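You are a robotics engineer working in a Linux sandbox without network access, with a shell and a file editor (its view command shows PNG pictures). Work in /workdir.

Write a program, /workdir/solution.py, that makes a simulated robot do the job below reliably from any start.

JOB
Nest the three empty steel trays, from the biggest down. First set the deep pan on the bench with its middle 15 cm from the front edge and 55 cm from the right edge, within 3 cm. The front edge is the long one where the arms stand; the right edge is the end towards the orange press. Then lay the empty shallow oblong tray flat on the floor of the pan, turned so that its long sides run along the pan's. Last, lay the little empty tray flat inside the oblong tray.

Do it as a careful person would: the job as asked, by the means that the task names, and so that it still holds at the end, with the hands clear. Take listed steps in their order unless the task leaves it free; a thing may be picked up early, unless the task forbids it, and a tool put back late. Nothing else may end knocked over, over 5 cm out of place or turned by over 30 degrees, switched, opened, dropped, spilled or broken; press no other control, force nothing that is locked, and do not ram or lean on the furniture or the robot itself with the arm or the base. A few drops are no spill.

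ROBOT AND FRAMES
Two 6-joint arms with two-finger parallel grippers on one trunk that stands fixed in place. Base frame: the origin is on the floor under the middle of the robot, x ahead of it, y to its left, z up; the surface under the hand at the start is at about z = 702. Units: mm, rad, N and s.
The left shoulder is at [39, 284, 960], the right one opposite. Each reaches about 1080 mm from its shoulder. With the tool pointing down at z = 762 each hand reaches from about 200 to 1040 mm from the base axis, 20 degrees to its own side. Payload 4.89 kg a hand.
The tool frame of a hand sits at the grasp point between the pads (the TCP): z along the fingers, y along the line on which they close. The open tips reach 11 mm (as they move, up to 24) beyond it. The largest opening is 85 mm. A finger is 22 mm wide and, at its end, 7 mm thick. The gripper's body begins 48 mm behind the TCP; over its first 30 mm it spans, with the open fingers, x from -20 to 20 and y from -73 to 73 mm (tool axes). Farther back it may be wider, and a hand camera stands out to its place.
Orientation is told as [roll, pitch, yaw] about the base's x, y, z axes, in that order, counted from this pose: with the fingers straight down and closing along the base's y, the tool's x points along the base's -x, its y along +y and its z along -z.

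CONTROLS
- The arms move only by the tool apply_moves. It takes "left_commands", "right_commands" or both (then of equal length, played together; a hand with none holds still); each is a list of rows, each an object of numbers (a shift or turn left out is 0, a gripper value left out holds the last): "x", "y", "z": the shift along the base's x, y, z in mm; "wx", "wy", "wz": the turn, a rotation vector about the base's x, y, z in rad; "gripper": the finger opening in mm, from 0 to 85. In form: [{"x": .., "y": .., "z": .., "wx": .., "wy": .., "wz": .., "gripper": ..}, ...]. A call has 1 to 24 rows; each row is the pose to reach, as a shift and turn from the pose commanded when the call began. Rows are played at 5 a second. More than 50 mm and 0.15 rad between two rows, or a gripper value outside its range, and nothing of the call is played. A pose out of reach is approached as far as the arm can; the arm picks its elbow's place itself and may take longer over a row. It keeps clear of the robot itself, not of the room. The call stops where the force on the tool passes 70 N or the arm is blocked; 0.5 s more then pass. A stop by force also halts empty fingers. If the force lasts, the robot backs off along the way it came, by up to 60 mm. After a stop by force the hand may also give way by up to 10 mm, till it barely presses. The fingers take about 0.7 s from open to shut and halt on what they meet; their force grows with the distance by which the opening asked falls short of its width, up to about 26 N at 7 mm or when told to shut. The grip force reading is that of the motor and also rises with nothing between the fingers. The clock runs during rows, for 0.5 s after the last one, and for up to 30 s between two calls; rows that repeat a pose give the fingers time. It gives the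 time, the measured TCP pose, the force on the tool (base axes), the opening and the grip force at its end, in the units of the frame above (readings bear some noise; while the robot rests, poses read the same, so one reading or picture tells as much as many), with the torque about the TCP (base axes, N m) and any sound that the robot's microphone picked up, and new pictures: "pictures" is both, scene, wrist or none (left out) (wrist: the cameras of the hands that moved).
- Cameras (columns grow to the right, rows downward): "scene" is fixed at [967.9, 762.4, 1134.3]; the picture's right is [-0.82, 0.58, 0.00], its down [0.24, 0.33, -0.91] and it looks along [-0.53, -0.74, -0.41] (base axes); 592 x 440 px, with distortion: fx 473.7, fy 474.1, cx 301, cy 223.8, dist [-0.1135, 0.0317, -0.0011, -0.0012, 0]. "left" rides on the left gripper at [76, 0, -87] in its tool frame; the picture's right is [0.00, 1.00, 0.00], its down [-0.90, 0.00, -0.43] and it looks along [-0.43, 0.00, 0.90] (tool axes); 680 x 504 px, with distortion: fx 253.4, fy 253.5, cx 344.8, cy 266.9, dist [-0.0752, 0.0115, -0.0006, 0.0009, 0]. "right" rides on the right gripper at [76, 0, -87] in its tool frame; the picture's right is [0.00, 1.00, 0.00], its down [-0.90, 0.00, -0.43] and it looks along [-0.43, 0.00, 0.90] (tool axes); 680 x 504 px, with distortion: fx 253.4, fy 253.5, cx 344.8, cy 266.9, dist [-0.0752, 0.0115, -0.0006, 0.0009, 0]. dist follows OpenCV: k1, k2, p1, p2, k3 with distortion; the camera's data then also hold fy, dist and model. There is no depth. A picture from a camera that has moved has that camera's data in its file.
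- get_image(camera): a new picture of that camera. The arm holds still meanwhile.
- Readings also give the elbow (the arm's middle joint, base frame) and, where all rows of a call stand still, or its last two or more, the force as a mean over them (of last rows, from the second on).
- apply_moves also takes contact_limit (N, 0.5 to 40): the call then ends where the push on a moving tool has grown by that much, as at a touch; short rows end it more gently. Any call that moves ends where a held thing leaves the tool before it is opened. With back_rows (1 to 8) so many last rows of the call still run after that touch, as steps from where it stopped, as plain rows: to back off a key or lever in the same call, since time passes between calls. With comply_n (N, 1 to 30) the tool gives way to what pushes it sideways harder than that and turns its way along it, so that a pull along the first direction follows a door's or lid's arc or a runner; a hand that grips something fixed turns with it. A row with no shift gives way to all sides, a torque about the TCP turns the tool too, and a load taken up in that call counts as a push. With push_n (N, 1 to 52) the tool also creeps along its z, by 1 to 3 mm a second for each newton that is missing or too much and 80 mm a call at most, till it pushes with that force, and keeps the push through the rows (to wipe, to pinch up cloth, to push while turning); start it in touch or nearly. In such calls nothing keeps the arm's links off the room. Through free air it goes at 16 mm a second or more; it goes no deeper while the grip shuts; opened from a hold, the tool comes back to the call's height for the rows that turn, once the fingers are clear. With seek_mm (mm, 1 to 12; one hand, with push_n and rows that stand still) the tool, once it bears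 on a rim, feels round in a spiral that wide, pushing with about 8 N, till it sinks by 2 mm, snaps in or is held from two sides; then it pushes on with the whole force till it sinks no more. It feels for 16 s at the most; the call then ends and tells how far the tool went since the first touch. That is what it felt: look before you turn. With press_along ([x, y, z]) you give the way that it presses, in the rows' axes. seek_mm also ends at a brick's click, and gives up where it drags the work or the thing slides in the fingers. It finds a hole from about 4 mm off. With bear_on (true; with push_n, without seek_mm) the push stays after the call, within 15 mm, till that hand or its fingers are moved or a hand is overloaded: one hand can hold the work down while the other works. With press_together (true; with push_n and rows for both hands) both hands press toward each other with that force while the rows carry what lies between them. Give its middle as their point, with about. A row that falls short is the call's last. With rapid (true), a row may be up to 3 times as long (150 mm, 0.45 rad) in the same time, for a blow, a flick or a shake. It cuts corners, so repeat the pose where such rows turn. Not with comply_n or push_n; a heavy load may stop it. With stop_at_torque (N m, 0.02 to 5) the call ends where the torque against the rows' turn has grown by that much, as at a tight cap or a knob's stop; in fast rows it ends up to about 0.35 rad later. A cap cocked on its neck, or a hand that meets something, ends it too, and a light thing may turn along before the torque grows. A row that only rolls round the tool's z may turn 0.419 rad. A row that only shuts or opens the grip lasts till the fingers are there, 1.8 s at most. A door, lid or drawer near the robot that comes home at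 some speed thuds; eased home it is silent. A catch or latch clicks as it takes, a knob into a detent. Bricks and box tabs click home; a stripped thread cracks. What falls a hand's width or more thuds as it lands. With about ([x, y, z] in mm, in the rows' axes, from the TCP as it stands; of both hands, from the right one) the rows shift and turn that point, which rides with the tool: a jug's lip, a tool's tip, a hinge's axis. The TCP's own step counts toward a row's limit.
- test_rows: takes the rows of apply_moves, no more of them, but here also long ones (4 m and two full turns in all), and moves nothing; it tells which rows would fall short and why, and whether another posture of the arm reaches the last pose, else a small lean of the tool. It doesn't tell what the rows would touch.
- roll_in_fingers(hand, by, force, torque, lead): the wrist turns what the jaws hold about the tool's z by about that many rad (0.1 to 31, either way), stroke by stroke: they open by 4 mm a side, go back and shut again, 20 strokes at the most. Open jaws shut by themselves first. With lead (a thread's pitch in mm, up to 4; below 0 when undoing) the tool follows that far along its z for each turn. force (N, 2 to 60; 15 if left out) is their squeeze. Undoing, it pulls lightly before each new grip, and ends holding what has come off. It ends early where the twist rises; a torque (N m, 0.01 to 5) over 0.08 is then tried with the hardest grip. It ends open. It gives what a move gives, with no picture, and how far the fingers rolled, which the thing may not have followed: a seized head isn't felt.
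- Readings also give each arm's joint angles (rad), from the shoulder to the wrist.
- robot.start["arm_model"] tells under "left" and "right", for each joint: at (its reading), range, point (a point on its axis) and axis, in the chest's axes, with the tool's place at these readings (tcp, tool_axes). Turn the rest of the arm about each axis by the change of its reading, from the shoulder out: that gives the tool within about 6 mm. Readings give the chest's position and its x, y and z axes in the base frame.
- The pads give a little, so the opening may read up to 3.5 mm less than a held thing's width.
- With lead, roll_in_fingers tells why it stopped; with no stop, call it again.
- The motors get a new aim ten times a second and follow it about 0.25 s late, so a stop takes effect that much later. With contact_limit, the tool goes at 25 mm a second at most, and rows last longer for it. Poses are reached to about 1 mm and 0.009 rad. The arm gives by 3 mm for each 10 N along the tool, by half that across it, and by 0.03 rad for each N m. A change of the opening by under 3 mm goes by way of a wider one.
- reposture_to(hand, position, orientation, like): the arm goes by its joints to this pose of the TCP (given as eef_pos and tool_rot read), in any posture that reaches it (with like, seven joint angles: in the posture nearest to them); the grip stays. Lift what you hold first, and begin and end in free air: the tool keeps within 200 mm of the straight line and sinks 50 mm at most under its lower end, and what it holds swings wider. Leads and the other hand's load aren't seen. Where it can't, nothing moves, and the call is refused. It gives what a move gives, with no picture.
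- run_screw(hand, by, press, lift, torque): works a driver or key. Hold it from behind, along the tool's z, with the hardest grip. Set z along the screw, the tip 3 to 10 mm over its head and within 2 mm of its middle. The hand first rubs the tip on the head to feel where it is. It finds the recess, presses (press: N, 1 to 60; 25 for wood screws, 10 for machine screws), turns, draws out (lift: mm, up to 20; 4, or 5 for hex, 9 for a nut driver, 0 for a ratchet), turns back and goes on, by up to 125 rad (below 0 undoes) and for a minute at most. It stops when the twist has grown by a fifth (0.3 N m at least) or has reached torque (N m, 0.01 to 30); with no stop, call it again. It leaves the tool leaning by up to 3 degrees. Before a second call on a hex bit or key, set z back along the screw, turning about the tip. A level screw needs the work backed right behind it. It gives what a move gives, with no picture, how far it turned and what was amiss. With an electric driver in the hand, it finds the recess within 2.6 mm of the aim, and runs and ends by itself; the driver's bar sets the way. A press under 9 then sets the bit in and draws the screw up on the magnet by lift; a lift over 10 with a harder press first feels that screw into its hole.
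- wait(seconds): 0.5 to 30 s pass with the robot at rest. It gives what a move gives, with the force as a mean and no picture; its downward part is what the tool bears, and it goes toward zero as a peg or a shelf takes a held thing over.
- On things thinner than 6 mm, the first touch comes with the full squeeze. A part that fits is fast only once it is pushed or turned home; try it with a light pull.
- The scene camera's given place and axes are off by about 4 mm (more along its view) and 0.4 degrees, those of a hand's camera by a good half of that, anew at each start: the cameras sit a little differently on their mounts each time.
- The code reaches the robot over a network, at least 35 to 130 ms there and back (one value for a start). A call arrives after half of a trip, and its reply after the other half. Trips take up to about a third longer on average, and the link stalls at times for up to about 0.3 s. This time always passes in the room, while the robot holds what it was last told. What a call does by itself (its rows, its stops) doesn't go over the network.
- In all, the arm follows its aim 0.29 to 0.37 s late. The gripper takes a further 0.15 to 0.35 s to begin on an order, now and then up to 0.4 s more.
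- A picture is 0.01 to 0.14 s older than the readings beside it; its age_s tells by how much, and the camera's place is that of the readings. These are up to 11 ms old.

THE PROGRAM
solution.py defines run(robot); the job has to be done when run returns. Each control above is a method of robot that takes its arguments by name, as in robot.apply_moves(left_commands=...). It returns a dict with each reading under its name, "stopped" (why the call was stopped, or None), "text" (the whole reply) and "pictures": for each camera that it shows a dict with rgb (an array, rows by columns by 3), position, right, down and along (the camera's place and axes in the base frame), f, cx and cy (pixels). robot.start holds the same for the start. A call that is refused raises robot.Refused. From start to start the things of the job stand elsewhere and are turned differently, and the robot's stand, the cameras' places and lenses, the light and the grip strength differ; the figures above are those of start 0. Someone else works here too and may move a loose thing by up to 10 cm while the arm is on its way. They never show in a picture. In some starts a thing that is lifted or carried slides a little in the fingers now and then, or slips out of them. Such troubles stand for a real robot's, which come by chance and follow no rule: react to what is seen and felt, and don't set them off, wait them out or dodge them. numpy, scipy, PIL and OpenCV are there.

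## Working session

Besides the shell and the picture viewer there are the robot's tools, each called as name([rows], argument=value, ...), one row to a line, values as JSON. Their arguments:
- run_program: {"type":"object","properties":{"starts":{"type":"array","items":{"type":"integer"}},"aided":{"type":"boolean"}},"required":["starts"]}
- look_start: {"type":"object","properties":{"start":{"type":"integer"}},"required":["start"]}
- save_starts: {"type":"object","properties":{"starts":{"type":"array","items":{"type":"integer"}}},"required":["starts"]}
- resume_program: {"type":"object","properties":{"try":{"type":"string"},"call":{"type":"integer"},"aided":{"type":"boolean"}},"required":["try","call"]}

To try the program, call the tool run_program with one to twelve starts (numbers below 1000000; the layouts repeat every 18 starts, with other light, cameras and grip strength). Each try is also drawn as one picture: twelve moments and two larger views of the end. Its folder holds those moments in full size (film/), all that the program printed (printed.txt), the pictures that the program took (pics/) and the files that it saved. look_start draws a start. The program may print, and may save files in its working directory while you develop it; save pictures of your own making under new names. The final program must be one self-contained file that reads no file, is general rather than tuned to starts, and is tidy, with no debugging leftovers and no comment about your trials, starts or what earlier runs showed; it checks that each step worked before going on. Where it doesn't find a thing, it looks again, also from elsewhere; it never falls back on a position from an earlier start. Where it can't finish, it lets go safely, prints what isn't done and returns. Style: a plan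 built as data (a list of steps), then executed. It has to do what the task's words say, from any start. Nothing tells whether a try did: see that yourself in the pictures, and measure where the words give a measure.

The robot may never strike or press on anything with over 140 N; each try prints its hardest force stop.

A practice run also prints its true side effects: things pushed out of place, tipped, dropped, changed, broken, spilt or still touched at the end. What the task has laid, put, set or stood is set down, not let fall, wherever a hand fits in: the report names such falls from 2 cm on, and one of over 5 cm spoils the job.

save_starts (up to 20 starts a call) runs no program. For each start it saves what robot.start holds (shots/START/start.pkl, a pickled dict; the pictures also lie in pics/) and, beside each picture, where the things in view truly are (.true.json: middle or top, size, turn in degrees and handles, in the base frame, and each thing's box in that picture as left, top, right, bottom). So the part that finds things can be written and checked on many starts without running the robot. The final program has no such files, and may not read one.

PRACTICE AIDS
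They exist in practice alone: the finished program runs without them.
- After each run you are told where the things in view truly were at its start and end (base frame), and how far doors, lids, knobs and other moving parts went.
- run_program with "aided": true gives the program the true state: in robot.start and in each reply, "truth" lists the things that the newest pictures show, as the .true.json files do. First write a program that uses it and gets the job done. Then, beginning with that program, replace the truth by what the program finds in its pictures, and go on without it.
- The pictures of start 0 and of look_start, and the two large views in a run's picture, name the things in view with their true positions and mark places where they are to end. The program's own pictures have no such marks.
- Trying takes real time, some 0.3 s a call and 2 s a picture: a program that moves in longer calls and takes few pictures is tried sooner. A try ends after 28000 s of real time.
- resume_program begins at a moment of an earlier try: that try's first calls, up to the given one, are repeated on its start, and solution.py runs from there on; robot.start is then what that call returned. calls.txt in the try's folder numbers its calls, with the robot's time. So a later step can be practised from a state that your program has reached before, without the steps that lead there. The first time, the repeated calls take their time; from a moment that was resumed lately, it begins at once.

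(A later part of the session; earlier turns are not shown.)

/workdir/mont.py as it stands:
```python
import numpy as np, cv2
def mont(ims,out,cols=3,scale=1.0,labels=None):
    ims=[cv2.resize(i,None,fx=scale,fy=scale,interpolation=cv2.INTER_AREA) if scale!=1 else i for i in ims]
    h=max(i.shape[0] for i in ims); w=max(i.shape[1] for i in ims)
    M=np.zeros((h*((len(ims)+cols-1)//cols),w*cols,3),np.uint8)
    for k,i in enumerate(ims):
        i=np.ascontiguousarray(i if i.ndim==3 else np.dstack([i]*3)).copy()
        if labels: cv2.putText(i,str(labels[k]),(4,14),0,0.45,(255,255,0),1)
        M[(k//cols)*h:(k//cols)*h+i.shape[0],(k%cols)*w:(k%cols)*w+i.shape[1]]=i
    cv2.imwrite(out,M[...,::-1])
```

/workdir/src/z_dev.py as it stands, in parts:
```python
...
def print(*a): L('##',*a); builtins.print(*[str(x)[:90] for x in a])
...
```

run_program(starts=[3609,3610,3611,3612,3613,3614,3615,3616,3617])

```text
start 3609: the program ran to its end; ended at 131 s after 81 calls; force stops 0; side effects: none; picture: runs/019_start3609/film.png
truly, at the start (base frame, mm): wash pan middle [618.0, 129.0, 727.0], turned -180.0 degrees; bare front strip top [620.0, 50.0, 702.0], turned -180.0 degrees; bolt tray middle [553.0, 374.0, 712.0], turned -80.0 degrees; wash pan top [618.0, 129.0, 705.0], turned -180.0 degrees; seal tray middle [632.0, -509.0, 709.0], turned 121.0 degrees; bolt tray top [553.0, 374.0, 705.0], turned -80.0 degrees; cam bearing cap middle [813.0, 309.0, 713.0], turned 179.0 degrees; cam bearing cap middle [818.0, 351.0, 713.0], turned -179.0 degrees; cam bearing cap middle [817.0, 267.0, 713.0], turned 179.0 degrees; cam bearing cap middle [815.0, 393.0, 713.0], turned -178.0 degrees; cam bearing cap middle [815.0, 225.0, 713.0],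 turned 180.0 degrees; spring retainer middle [918.0, 338.0, 710.0], turned -180.0 degrees; spring retainer middle [920.0, 292.0, 710.0], turned -180.0 degrees; spring retainer middle [918.0, 390.0, 710.0], turned -180.0 degrees; spring retainer middle [919.0, 439.0, 710.0], turned -180.0 degrees; spring retainer middle [960.0, 291.0, 710.0], turned -180.0 degrees
truly, at the end (base frame, mm): wash pan middle [644.0, -120.0, 727.0], turned 179.0 degrees; bare front strip top [620.0, 50.0, 702.0], turned -180.0 degrees; bolt tray middle [645.0, -128.0, 716.0], turned -1.0 degrees; wash pan top [644.0, -120.0, 705.0], turned 179.0 degrees; seal tray middle [645.0, -122.0, 717.0], turned 179.0 degrees; bolt tray top [645.0, -128.0, 709.0], turned -1.0 degrees; cam bearing cap middle [813.0, 309.0, 713.0], turned 179.0 degrees; cam bearing cap middle [818.0, 351.0, 713.0], turned -179.0 degrees; cam bearing cap middle [815.0, 393.0, 713.0], turned -178.0 degrees; cam bearing cap middle [817.0, 267.0, 713.0], turned 179.0 degrees; cam bearing cap middle [815.0, 225.0, 713.0], turned 180.0 degrees; wire hook middle [810.0, -425.0, 704.0], turned -155.0 degrees; mobile phone middle [828.0, -595.0, 706.0], turned -172.0 degrees; spring retainer middle [918.0, 338.0, 710.0], turned -180.0 degrees; spring retainer middle [920.0, 292.0, 710.0], turned -180.0 degrees; spring retainer middle [918.0, 390.0, 710.0], turned -180.0 degrees
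truly, parts that move: third valve guide slides from 0 (shut) to 1 (open) mm: 0 at the start, 0 to 0 on the way, 0 at the end; fourth valve guide slides from 0 (shut) to 1 (open) mm: 0 at the start, 0 to 0 on the way, 0 at the end; sixth valve guide slides from 0 (shut) to 1 (open) mm: 0 at the start, 0 to 0 on the way, 0 at the end
Step: set the deep pan at its place on the bench
Step: lay the oblong tray flat in the pan
Step: lay the little tray flat in the oblong tray
Done: the three trays are nested at the pan's place.

start 3610: the program ran to its end; ended at 132 s after 87 calls; force stops 0; side effects: none; picture: runs/019_start3610/film.png
truly, at the start (base frame, mm): wash pan middle [789.0, 163.0, 727.0], turned 180.0 degrees; bare front strip top [670.0, 100.0, 702.0], turned 180.0 degrees; bolt tray middle [702.0, 445.0, 712.0], turned -44.0 degrees; wash pan top [789.0, 163.0, 705.0], turned 180.0 degrees; seal tray middle [731.0, -355.0, 709.0], turned 159.0 degrees; bolt tray top [702.0, 445.0, 705.0], turned -44.0 degrees; cam bearing cap middle [863.0, 359.0, 713.0], turned 179.0 degrees; cam bearing cap middle [868.0, 317.0, 713.0], turned 179.0 degrees; cam bearing cap middle [868.0, 401.0, 713.0], turned -179.0 degrees; cam bearing cap middle [865.0, 275.0, 713.0], turned 180.0 degrees; cam bearing cap middle [866.0, 443.0, 713.0], turned -178.0 degrees; wire hook middle [860.0, -375.0, 704.0], turned -155.0 degrees
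truly, at the end (base frame, mm): wash pan middle [687.0, -67.0, 727.0], turned 180.0 degrees; bare front strip top [670.0, 100.0, 702.0], turned 180.0 degrees; bolt tray middle [687.0, -75.0, 716.0], turned -2.0 degrees; wash pan top [687.0, -67.0, 705.0], turned 180.0 degrees; seal tray middle [687.0, -70.0, 717.0], turned 177.0 degrees; bolt tray top [687.0, -75.0, 709.0], turned -2.0 degrees; cam bearing cap middle [863.0, 359.0, 713.0], turned 179.0 degrees; cam bearing cap middle [868.0, 317.0, 713.0], turned 179.0 degrees; cam bearing cap middle [865.0, 275.0, 713.0], turned 180.0 degrees; cam bearing cap middle [868.0, 401.0, 713.0], turned -179.0 degrees; cam bearing cap middle [866.0, 443.0, 713.0], turned -178.0 degrees; wire hook middle [860.0, -375.0, 704.0], turned -155.0 degrees; mobile phone middle [878.0, -545.0, 706.0], turned -172.0 degrees; spring retainer middle [971.0, 341.0, 710.0], turned 180.0 degrees
truly, parts that move: second valve guide slides from 0 (shut) to 1 (open) mm: 0 at the start, 0 to 0 on the way, 0 at the end; third valve guide slides from 0 (shut) to 1 (open) mm: 0 at the start, 0 to 0 on the way, 0 at the end; fourth valve guide slides from 0 (shut) to 1 (open) mm: 0 at the start, 0 to 0 on the way, 0 at the end; fifth valve guide slides from 0 (shut) to 1 (open) mm: 0 at the start, 0 to 0 on the way, 0 at the end; sixth valve guide slides from 0 (shut) to 1 (open) mm: 0 at the start, 0 to 0 on the way, 0 at the end; seventh valve guide slides from 0 (shut) to 1 (open) mm: 0 at the start, 0 to 0 on the way, 0 at the end
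Step: set the deep pan at its place on the bench
Step: lay the oblong tray flat in the pan
Step: lay the little tray flat in the oblong tray
Done: the three trays are nested at the pan's place.

start 3611: the program ran to its end; ended at 129 s after 90 calls; force stops 0; side effects: none; picture: runs/019_start3611/film.png
truly, at the start (base frame, mm): wash pan middle [708.0, 210.0, 727.0], turned 180.0 degrees; bare front strip top [670.0, 100.0, 702.0], turned 180.0 degrees; bolt tray middle [693.0, 439.0, 712.0], turned -73.0 degrees; wash pan top [708.0, 210.0, 705.0], turned 180.0 degrees; seal tray middle [600.0, -479.0, 709.0], turned 10.0 degrees; bolt tray top [693.0, 439.0, 705.0], turned -73.0 degrees; wire hook middle [860.0, -375.0, 704.0], turned -155.0 degrees; cam bearing cap middle [865.0, 275.0, 713.0], turned 180.0 degrees
truly, at the end (base frame, mm): wash pan middle [687.0, -73.0, 727.0], turned -180.0 degrees; bare front strip top [670.0, 100.0, 702.0], turned 180.0 degrees; bolt tray middle [688.0, -80.0, 716.0], turned 0.0 degrees; wash pan top [687.0, -73.0, 705.0], turned -180.0 degrees; seal tray middle [688.0, -73.0, 717.0], turned -1.0 degrees; bolt tray top [688.0, -80.0, 709.0], turned 0.0 degrees; cam bearing cap middle [863.0, 359.0, 713.0], turned 179.0 degrees; cam bearing cap middle [868.0, 317.0, 713.0], turned 179.0 degrees; cam bearing cap middle [865.0, 275.0, 713.0], turned 180.0 degrees; cam bearing cap middle [868.0, 401.0, 713.0], turned -179.0 degrees; wire hook middle [860.0, -375.0, 704.0], turned -155.0 degrees; cam bearing cap middle [866.0, 443.0, 713.0], turned -178.0 degrees; mobile phone middle [878.0, -545.0, 706.0], turned -172.0 degrees; spring retainer middle [971.0, 341.0, 710.0], turned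 180.0 degrees
truly, parts that move: third valve guide slides from 0 (shut) to 1 (open) mm: 0 at the start, 0 to 0 on the way, 0 at the end
Step: set the deep pan at its place on the bench
Setback: the deep pan has been moved
Step: set the deep pan at its place on the bench
Step: lay the oblong tray flat in the pan
Step: lay the little tray flat in the oblong tray
Done: the three trays are nested at the pan's place.

start 3612: the program ran to its end; ended at 123 s after 84 calls; force stops 0; side effects: none; picture: runs/019_start3612/film.png
truly, at the start (base frame, mm): wash pan middle [570.0, 143.0, 727.0], turned 180.0 degrees; bare front strip top [570.0, 50.0, 702.0], turned 180.0 degrees; bolt tray middle [584.0, 427.0, 712.0], turned 25.0 degrees; wash pan top [570.0, 143.0, 705.0], turned 180.0 degrees; seal tray middle [533.0, -507.0, 709.0], turned 72.0 degrees; bolt tray top [584.0, 427.0, 705.0], turned 25.0 degrees; cam bearing cap middle [767.0, 267.0, 713.0], turned 179.0 degrees; cam bearing cap middle [765.0, 225.0, 713.0], turned 180.0 degrees; cam bearing cap middle [763.0, 309.0, 713.0], turned 179.0 degrees; cam bearing cap middle [768.0, 351.0, 713.0], turned -179.0 degrees; cam bearing cap middle [766.0, 393.0, 713.0], turned -178.0 degrees; fifth valve guide middle [998.0, -215.0, 839.0], slid to 0.0 (shut 0.0, open 1.0); sixth valve guide middle [1003.0, -264.0, 839.0], slid to 0.0 (shut 0.0, open 1.0); wire hook middle [760.0, -425.0, 704.0], turned -155.0 degrees; fourth valve guide middle [993.0, -167.0, 839.0], slid to 0.0 (shut 0.0, open 1.0); seventh valve guide middle [1008.0, -312.0, 839.0], slid to 0.0 (shut 0.0, open 1.0)
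truly, at the end (base frame, mm): wash pan middle [588.0, -121.0, 727.0], turned 180.0 degrees; bare front strip top [570.0, 50.0, 702.0], turned 180.0 degrees; bolt tray middle [586.0, -128.0, 716.0], turned 0.0 degrees; wash pan top [588.0, -121.0, 705.0], turned 180.0 degrees; seal tray middle [585.0, -120.0, 717.0], turned -1.0 degrees; bolt tray top [586.0, -128.0, 709.0], turned 0.0 degrees; cam bearing cap middle [763.0, 309.0, 713.0], turned 179.0 degrees; cam bearing cap middle [768.0, 351.0, 713.0], turned -179.0 degrees; cam bearing cap middle [766.0, 393.0, 713.0], turned -178.0 degrees; cam bearing cap middle [767.0, 267.0, 713.0], turned 179.0 degrees; wire hook middle [760.0, -425.0, 704.0], turned -155.0 degrees; cam bearing cap middle [765.0, 225.0, 713.0], turned 180.0 degrees; mobile phone middle [778.0, -595.0, 706.0], turned -172.0 degrees; spring retainer middle [869.0, 337.0, 710.0], turned 180.0 degrees; spring retainer middle [870.0, 291.0, 710.0], turned 180.0 degrees; spring retainer middle [869.0, 389.0, 710.0], turned 180.0 degrees
truly, parts that move: fifth valve guide slides from 0 (shut) to 1 (open) mm: 0 at the start, 0 to 0 on the way, 0 at the end; sixth valve guide slides from 0 (shut) to 1 (open) mm: 0 at the start, 0 to 0 on the way, 0 at the end; fourth valve guide slides from 0 (shut) to 1 (open) mm: 0 at the start, 0 to 0 on the way, 0 at the end; seventh valve guide slides from 0 (shut) to 1 (open) mm: 0 at the start, 0 to 0 on the way, 0 at the end; third valve guide slides from 0 (shut) to 1 (open) mm: 0 at the start, 0 to 0 on the way, 0 at the end; second valve guide slides from 0 (shut) to 1 (open) mm: 0 at the start, 0 to 0 on the way, 0 at the end
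Step: set the deep pan at its place on the bench
Step: lay the oblong tray flat in the pan
Step: lay the little tray flat in the oblong tray
Done: the three trays are nested at the pan's place.

start 3613: the program ran to its end; ended at 134 s after 91 calls; force stops 0; side effects: none; picture: runs/019_start3613/film.png
truly, at the start (base frame, mm): wash pan middle [631.0, 112.0, 727.0], turned 180.0 degrees; bare front strip top [570.0, 50.0, 702.0], turned 180.0 degrees; bolt tray middle [546.0, 506.0, 712.0], turned 5.0 degrees; wash pan top [631.0, 112.0, 705.0], turned 180.0 degrees; seal tray middle [535.0, -392.0, 709.0], turned -133.0 degrees; bolt tray top [546.0, 506.0, 705.0], turned 5.0 degrees; cam bearing cap middle [763.0, 309.0, 713.0], turned 179.0 degrees; cam bearing cap middle [767.0, 267.0, 713.0], turned 179.0 degrees; cam bearing cap middle [765.0, 225.0, 713.0], turned 180.0 degrees; cam bearing cap middle [768.0, 351.0, 713.0], turned -179.0 degrees; cam bearing cap middle [766.0, 393.0, 713.0], turned -178.0 degrees; wire hook middle [760.0, -425.0, 704.0], turned -155.0 degrees; cream rag middle [952.0, -21.0, 838.0]; second valve guide middle [982.0, -69.0, 839.0], slid to 0.0 (shut 0.0, open 1.0); cylinder head middle [1004.0, -185.0, 806.0], turned -174.0 degrees; first valve guide middle [977.0, -20.0, 839.0], slid to 0.0 (shut 0.0, open 1.0)
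truly, at the end (base frame, mm): wash pan middle [595.0, -119.0, 727.0], turned 179.0 degrees; bare front strip top [570.0, 50.0, 702.0], turned 180.0 degrees; bolt tray middle [594.0, -128.0, 716.0], turned -1.0 degrees; wash pan top [595.0, -119.0, 705.0], turned 179.0 degrees; seal tray middle [594.0, -122.0, 717.0], turned 179.0 degrees; bolt tray top [594.0, -128.0, 709.0], turned -1.0 degrees; cam bearing cap middle [763.0, 309.0, 713.0], turned 179.0 degrees; cam bearing cap middle [768.0, 351.0, 713.0], turned -179.0 degrees; cam bearing cap middle [766.0, 393.0, 713.0], turned -178.0 degrees; cam bearing cap middle [767.0, 267.0, 713.0], turned 179.0 degrees; wire hook middle [760.0, -425.0, 704.0], turned -155.0 degrees; cam bearing cap middle [765.0, 225.0, 713.0], turned 180.0 degrees; mobile phone middle [778.0, -595.0, 706.0], turned -172.0 degrees; spring retainer middle [869.0, 337.0, 710.0], turned 180.0 degrees; spring retainer middle [870.0, 291.0, 710.0], turned 180.0 degrees; spring retainer middle [869.0, 389.0, 710.0], turned 180.0 degrees
truly, parts that move: second valve guide slides from 0 (shut) to 1 (open) mm: 0 at the start, 0 to 0 on the way, 0 at the end; first valve guide slides from 0 (shut) to 1 (open) mm: 0 at the start, 0 to 0 on the way, 0 at the end; seventh valve guide slides from 0 (shut) to 1 (open) mm: 0 at the start, 0 to 0 on the way, 0 at the end; fifth valve guide slides from 0 (shut) to 1 (open) mm: 0 at the start, 0 to 0 on the way, 0 at the end; sixth valve guide slides from 0 (shut) to 1 (open) mm: 0 at the start, 0 to 0 on the way, 0 at the end
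Step: set the deep pan at its place on the bench
Setback: the deep pan has been moved
Step: set the deep pan at its place on the bench
Step: lay the oblong tray flat in the pan
Step: lay the little tray flat in the oblong tray
Done: the three trays are nested at the pan's place.

start 3614: the program ran to its end; ended at 139 s after 97 calls; force stops 0; side effects: none; picture: runs/019_start3614/film.png
truly, at the start (base frame, mm): wash pan middle [624.0, 166.0, 727.0], turned 180.0 degrees; bare front strip top [620.0, 50.0, 702.0], turned 180.0 degrees; bolt tray middle [587.0, 434.0, 712.0], turned -59.0 degrees; wash pan top [624.0, 166.0, 705.0], turned 180.0 degrees; seal tray middle [658.0, -466.0, 709.0], turned -133.0 degrees; bolt tray top [587.0, 434.0, 705.0], turned -59.0 degrees; cam bearing cap middle [813.0, 309.0, 713.0], turned 179.0 degrees; cam bearing cap middle [817.0, 267.0, 713.0], turned 179.0 degrees; cam bearing cap middle [815.0, 225.0, 713.0], turned 180.0 degrees; cam bearing cap middle [818.0, 351.0, 713.0], turned -179.0 degrees; cam bearing cap middle [816.0, 393.0, 713.0], turned -178.0 degrees; wire hook middle [810.0, -425.0, 704.0], turned -155.0 degrees; spring retainer middle [920.0, 291.0, 710.0], turned 180.0 degrees; spring retainer middle [919.0, 337.0, 710.0], turned 180.0 degrees
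truly, at the end (base frame, mm): wash pan middle [639.0, -123.0, 727.0], turned -180.0 degrees; bare front strip top [620.0, 50.0, 702.0], turned 180.0 degrees; bolt tray middle [639.0, -129.0, 716.0], turned -1.0 degrees; wash pan top [639.0, -123.0, 705.0], turned -180.0 degrees; seal tray middle [640.0, -123.0, 717.0], turned 179.0 degrees; bolt tray top [639.0, -129.0, 709.0], turned -1.0 degrees; cam bearing cap middle [813.0, 309.0, 713.0], turned 179.0 degrees; cam bearing cap middle [818.0, 351.0, 713.0], turned -179.0 degrees; cam bearing cap middle [816.0, 393.0, 713.0], turned -178.0 degrees; cam bearing cap middle [817.0, 267.0, 713.0], turned 179.0 degrees; wire hook middle [810.0, -425.0, 704.0], turned -155.0 degrees; cam bearing cap middle [815.0, 225.0, 713.0], turned 180.0 degrees; mobile phone middle [828.0, -595.0, 706.0], turned -172.0 degrees; spring retainer middle [919.0, 337.0, 710.0], turned 180.0 degrees; spring retainer middle [920.0, 291.0, 710.0], turned 180.0 degrees; spring retainer middle [919.0, 389.0, 710.0], turned 180.0 degrees
truly, parts that move: first valve guide slides from 0 (shut) to 1 (open) mm: 0 at the start, 0 to 0 on the way, 0 at the end; second valve guide slides from 0 (shut) to 1 (open) mm: 0 at the start, 0 to 0 on the way, 0 at the end; third valve guide slides from 0 (shut) to 1 (open) mm: 0 at the start, 0 to 0 on the way, 0 at the end; fourth valve guide slides from 0 (shut) to 1 (open) mm: 0 at the start, 0 to 0 on the way, 0 at the end; fifth valve guide slides from 0 (shut) to 1 (open) mm: 0 at the start, 0 to 0 on the way, 0 at the end; sixth valve guide slides from 0 (shut) to 1 (open) mm: 0 at the start, 0 to 0 on the way, 0 at the end; seventh valve guide slides from 0 (shut) to 1 (open) mm: 0 at the start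, 0 to 0 on the way, 0 at the end
Step: set the deep pan at its place on the bench
Step: lay the oblong tray flat in the pan
Setback: the oblong tray is not seen in the fingers as it should be
Step: lay the oblong tray flat in the pan
Step: lay the little tray flat in the oblong tray
Done: the three trays are nested at the pan's place.

start 3615: the program ran to its end; ended at 122 s after 81 calls; force stops 0; side effects: none; picture: runs/019_start3615/film.png
truly, at the start (base frame, mm): wash pan middle [794.0, 68.0, 727.0], turned -180.0 degrees; bare front strip top [670.0, 0.0, 702.0], turned -180.0 degrees; bolt tray middle [624.0, 402.0, 712.0], turned -71.0 degrees; wash pan top [794.0, 68.0, 705.0], turned -180.0 degrees; seal tray middle [699.0, -464.0, 709.0], turned 63.0 degrees; bolt tray top [624.0, 402.0, 705.0], turned -71.0 degrees; cam bearing cap middle [863.0, 259.0, 713.0], turned 179.0 degrees; cam bearing cap middle [868.0, 301.0, 713.0], turned -179.0 degrees; cam bearing cap middle [865.0, 343.0, 713.0], turned -178.0 degrees; cam bearing cap middle [867.0, 217.0, 713.0], turned 179.0 degrees; cam bearing cap middle [865.0, 175.0, 713.0], turned 180.0 degrees; spring retainer middle [968.0, 288.0, 710.0], turned -180.0 degrees; spring retainer middle [968.0, 340.0, 710.0], turned -180.0 degrees; spring retainer middle [970.0, 242.0, 710.0], turned -180.0 degrees; spring retainer middle [969.0, 389.0, 710.0], turned -180.0 degrees; spring retainer middle [1009.0, 290.0, 710.0], turned -180.0 degrees
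truly, at the end (base frame, mm): wash pan middle [690.0, -172.0, 727.0], turned -180.0 degrees; bare front strip top [670.0, 0.0, 702.0], turned -180.0 degrees; bolt tray middle [689.0, -180.0, 716.0], turned 0.0 degrees; wash pan top [690.0, -172.0, 705.0], turned -180.0 degrees; seal tray middle [690.0, -176.0, 717.0], turned -1.0 degrees; bolt tray top [689.0, -180.0, 709.0], turned 0.0 degrees; cam bearing cap middle [865.0, 343.0, 713.0], turned -178.0 degrees; cam bearing cap middle [868.0, 301.0, 713.0], turned -179.0 degrees; cam bearing cap middle [863.0, 259.0, 713.0], turned 179.0 degrees; cam bearing cap middle [867.0, 217.0, 713.0], turned 179.0 degrees; wire hook middle [860.0, -475.0, 704.0], turned -155.0 degrees; cam bearing cap middle [865.0, 175.0, 713.0], turned 180.0 degrees; wire brush middle [830.0, 625.0, 722.0], turned -90.0 degrees; mobile phone middle [878.0, -645.0, 706.0], turned -172.0 degrees; spring retainer middle [968.0, 340.0, 710.0], turned -180.0 degrees; spring retainer middle [968.0, 288.0, 710.0], turned -180.0 degrees
truly, parts that move: second valve guide slides from 0 (shut) to 1 (open) mm: 0 at the start, 0 to 0 on the way, 0 at the end; third valve guide slides from 0 (shut) to 1 (open) mm: 0 at the start, 0 to 0 on the way, 0 at the end; fourth valve guide slides from 0 (shut) to 1 (open) mm: 0 at the start, 0 to 0 on the way, 0 at the end; fifth valve guide slides from 0 (shut) to 1 (open) mm: 0 at the start, 0 to 0 on the way, 0 at the end; sixth valve guide slides from 0 (shut) to 1 (open) mm: 0 at the start, 0 to 0 on the way, 0 at the end; seventh valve guide slides from 0 (shut) to 1 (open) mm: 0 at the start, 0 to 0 on the way, 0 at the end
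Step: set the deep pan at its place on the bench
Step: lay the oblong tray flat in the pan
Step: lay the little tray flat in the oblong tray
Done: the three trays are nested at the pan's place.

start 3616: the program ran to its end; ended at 150 s after 91 calls; force stops 0; side effects: none; picture: runs/019_start3616/film.png
truly, at the start (base frame, mm): wash pan middle [637.0, 203.0, 727.0], turned 180.0 degrees; bare front strip top [620.0, 0.0, 702.0], turned 180.0 degrees; bolt tray middle [549.0, 515.0, 712.0], turned -89.0 degrees; wash pan top [637.0, 203.0, 705.0], turned 180.0 degrees; seal tray middle [651.0, -447.0, 709.0], turned 56.0 degrees; bolt tray top [549.0, 515.0, 705.0], turned -89.0 degrees; cam bearing cap middle [816.0, 343.0, 713.0], turned -178.0 degrees; cam bearing cap middle [818.0, 301.0, 713.0], turned -179.0 degrees; cam bearing cap middle [813.0, 259.0, 713.0], turned 179.0 degrees; cam bearing cap middle [817.0, 217.0, 713.0], turned 179.0 degrees; cam bearing cap middle [815.0, 175.0, 713.0], turned 180.0 degrees; spring retainer middle [919.0, 339.0, 710.0], turned 180.0 degrees; spring retainer middle [919.0, 287.0, 710.0], turned 180.0 degrees; spring retainer middle [919.0, 389.0, 710.0], turned 180.0 degrees; spring retainer middle [920.0, 241.0, 710.0], turned 180.0 degrees; wire brush middle [780.0, 625.0, 722.0], turned -90.0 degrees
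truly, at the end (base frame, mm): wash pan middle [634.0, -163.0, 727.0], turned 180.0 degrees; bare front strip top [620.0, 0.0, 702.0], turned 180.0 degrees; bolt tray middle [634.0, -173.0, 716.0], turned -1.0 degrees; wash pan top [634.0, -163.0, 705.0], turned 180.0 degrees; seal tray middle [634.0, -169.0, 717.0], turned -2.0 degrees; bolt tray top [634.0, -173.0, 709.0], turned -1.0 degrees; cam bearing cap middle [816.0, 343.0, 713.0], turned -178.0 degrees; cam bearing cap middle [818.0, 301.0, 713.0], turned -179.0 degrees; cam bearing cap middle [813.0, 259.0, 713.0], turned 179.0 degrees; wire hook middle [810.0, -475.0, 704.0], turned -155.0 degrees; cam bearing cap middle [817.0, 217.0, 713.0], turned 179.0 degrees; cam bearing cap middle [815.0, 175.0, 713.0], turned 180.0 degrees; spring retainer middle [919.0, 339.0, 710.0], turned 180.0 degrees; spring retainer middle [919.0, 287.0, 710.0], turned 180.0 degrees; wire brush middle [780.0, 625.0, 722.0], turned -90.0 degrees; spring retainer middle [919.0, 389.0, 710.0], turned 180.0 degrees
truly, parts that move: fifth valve guide slides from 0 (shut) to 1 (open) mm: 0 at the start, 0 to 0 on the way, 0 at the end; fourth valve guide slides from 0 (shut) to 1 (open) mm: 0 at the start, 0 to 0 on the way, 0 at the end
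Step: set the deep pan at its place on the bench
Step: lay the oblong tray flat in the pan
Setback: the oblong tray has been moved
Step: lay the oblong tray flat in the pan
Step: lay the little tray flat in the oblong tray
Done: the three trays are nested at the pan's place.

start 3617: the program ran to its end; ended at 123 s after 81 calls; force stops 0; side effects: none; picture: runs/019_start3617/film.png
truly, at the start (base frame, mm): wash pan middle [600.0, 125.0, 727.0], turned 180.0 degrees; bare front strip top [620.0, 50.0, 702.0], turned 180.0 degrees; bolt tray middle [633.0, 442.0, 712.0], turned -4.0 degrees; wash pan top [600.0, 125.0, 705.0], turned 180.0 degrees; seal tray middle [581.0, -337.0, 709.0], turned 144.0 degrees; bolt tray top [633.0, 442.0, 705.0], turned -4.0 degrees; cam bearing cap middle [813.0, 309.0, 713.0], turned 179.0 degrees; cam bearing cap middle [818.0, 351.0, 713.0], turned -179.0 degrees; cam bearing cap middle [816.0, 393.0, 713.0], turned -178.0 degrees; cam bearing cap middle [817.0, 267.0, 713.0], turned 179.0 degrees; cam bearing cap middle [815.0, 225.0, 713.0], turned 180.0 degrees; wire hook middle [810.0, -425.0, 704.0], turned -155.0 degrees; spring retainer middle [919.0, 337.0, 710.0], turned 180.0 degrees; spring retainer middle [919.0, 389.0, 710.0], turned 180.0 degrees; spring retainer middle [920.0, 291.0, 710.0], turned 180.0 degrees; spring retainer middle [919.0, 439.0, 710.0], turned 180.0 degrees
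truly, at the end (base frame, mm): wash pan middle [645.0, -114.0, 727.0], turned 180.0 degrees; bare front strip top [620.0, 50.0, 702.0], turned 180.0 degrees; bolt tray middle [644.0, -128.0, 716.0], turned 0.0 degrees; wash pan top [645.0, -114.0, 705.0], turned 180.0 degrees; seal tray middle [645.0, -121.0, 717.0], turned 179.0 degrees; bolt tray top [644.0, -128.0, 709.0], turned 0.0 degrees; cam bearing cap middle [813.0, 309.0, 713.0], turned 179.0 degrees; cam bearing cap middle [818.0, 351.0, 713.0], turned -179.0 degrees; cam bearing cap middle [816.0, 393.0, 713.0], turned -178.0 degrees; cam bearing cap middle [817.0, 267.0, 713.0], turned 179.0 degrees; wire hook middle [810.0, -425.0, 704.0], turned -155.0 degrees; cam bearing cap middle [815.0, 225.0, 713.0], turned 180.0 degrees; mobile phone middle [828.0, -595.0, 706.0], turned -172.0 degrees; spring retainer middle [919.0, 337.0, 710.0], turned 180.0 degrees; spring retainer middle [920.0, 291.0, 710.0], turned 180.0 degrees; spring retainer middle [919.0, 389.0, 710.0], turned 180.0 degrees
truly, parts that move: third valve guide slides from 0 (shut) to 1 (open) mm: 0 at the start, 0 to 0 on the way, 0 at the end; fourth valve guide slides from 0 (shut) to 1 (open) mm: 0 at the start, 0 to 0 on the way, 0 at the end; fifth valve guide slides from 0 (shut) to 1 (open) mm: 0 at the start, 0 to 0 on the way, 0 at the end; sixth valve guide slides from 0 (shut) to 1 (open) mm: 0 at the start, 0 to 0 on the way, 0 at the end
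Step: set the deep pan at its place on the bench
Step: lay the oblong tray flat in the pan
Step: lay the little tray flat in the oblong tray
Done: the three trays are nested at the pan's place.
```

```bash
cd /workdir && python3 - <<'E'
import cv2,json,glob,os
from mont import mont
d='runs/019_start3614/'
n=[os.path.basename(f)[:-4] for f in sorted(glob.glob(d+'pics/*_left.png'))]
n=[x for x in n if 28<int(x[:3])<66][:8]
mont([cv2.imread(d+'pics/'+x+'.png')[...,::-1] for x in n],'m3614.png',4,0.55,n)
for x in n: print(x,json.load(open(d+'pics/'+x+'.json'))['position'])
E
cmp solution.py final_v2.py && cmp solution.py runs/019_start3617/solution.py && echo final-in-place
```

```text
032_left [596.9, -123.1, 972.0]
035_left [546.6, 435.0, 973.9]
039_left [602.8, 534.1, 850.5]
044_left [607.1, 531.1, 817.5]
051_left [597.7, -123.9, 972.7]
053_left [546.3, 436.4, 973.2]
056_left [575.2, 389.6, 973.6]
060_left [633.5, 486.3, 850.0]
final-in-place
```

View /workdir/m3614.png

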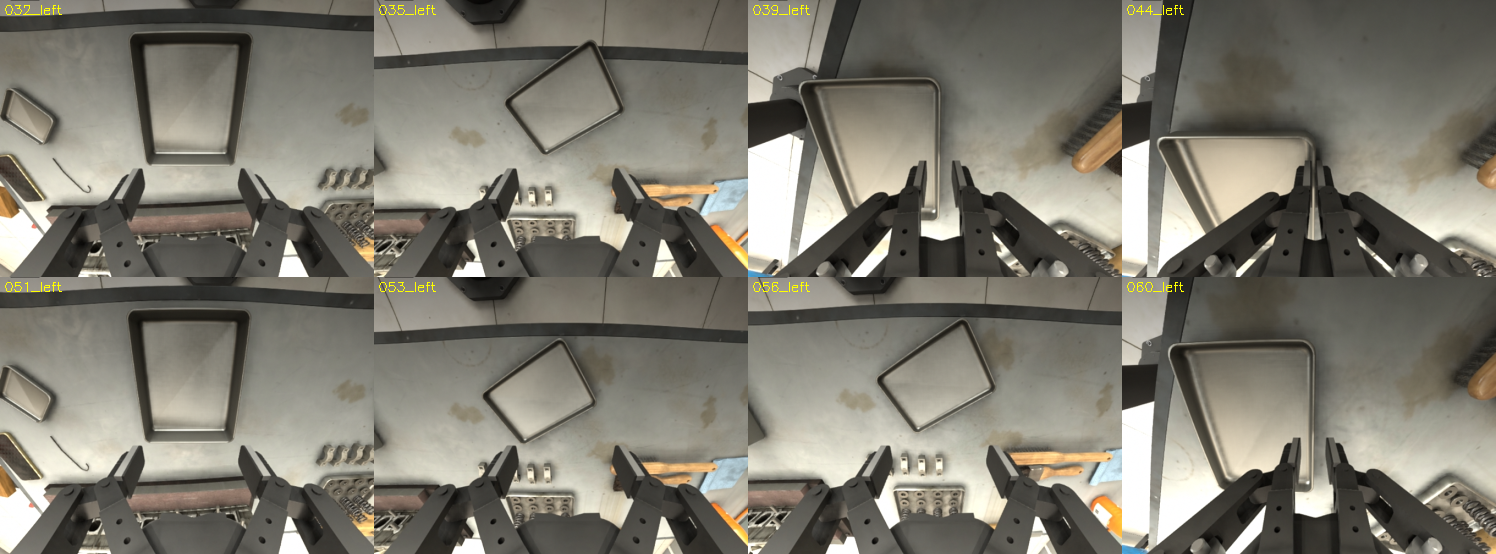

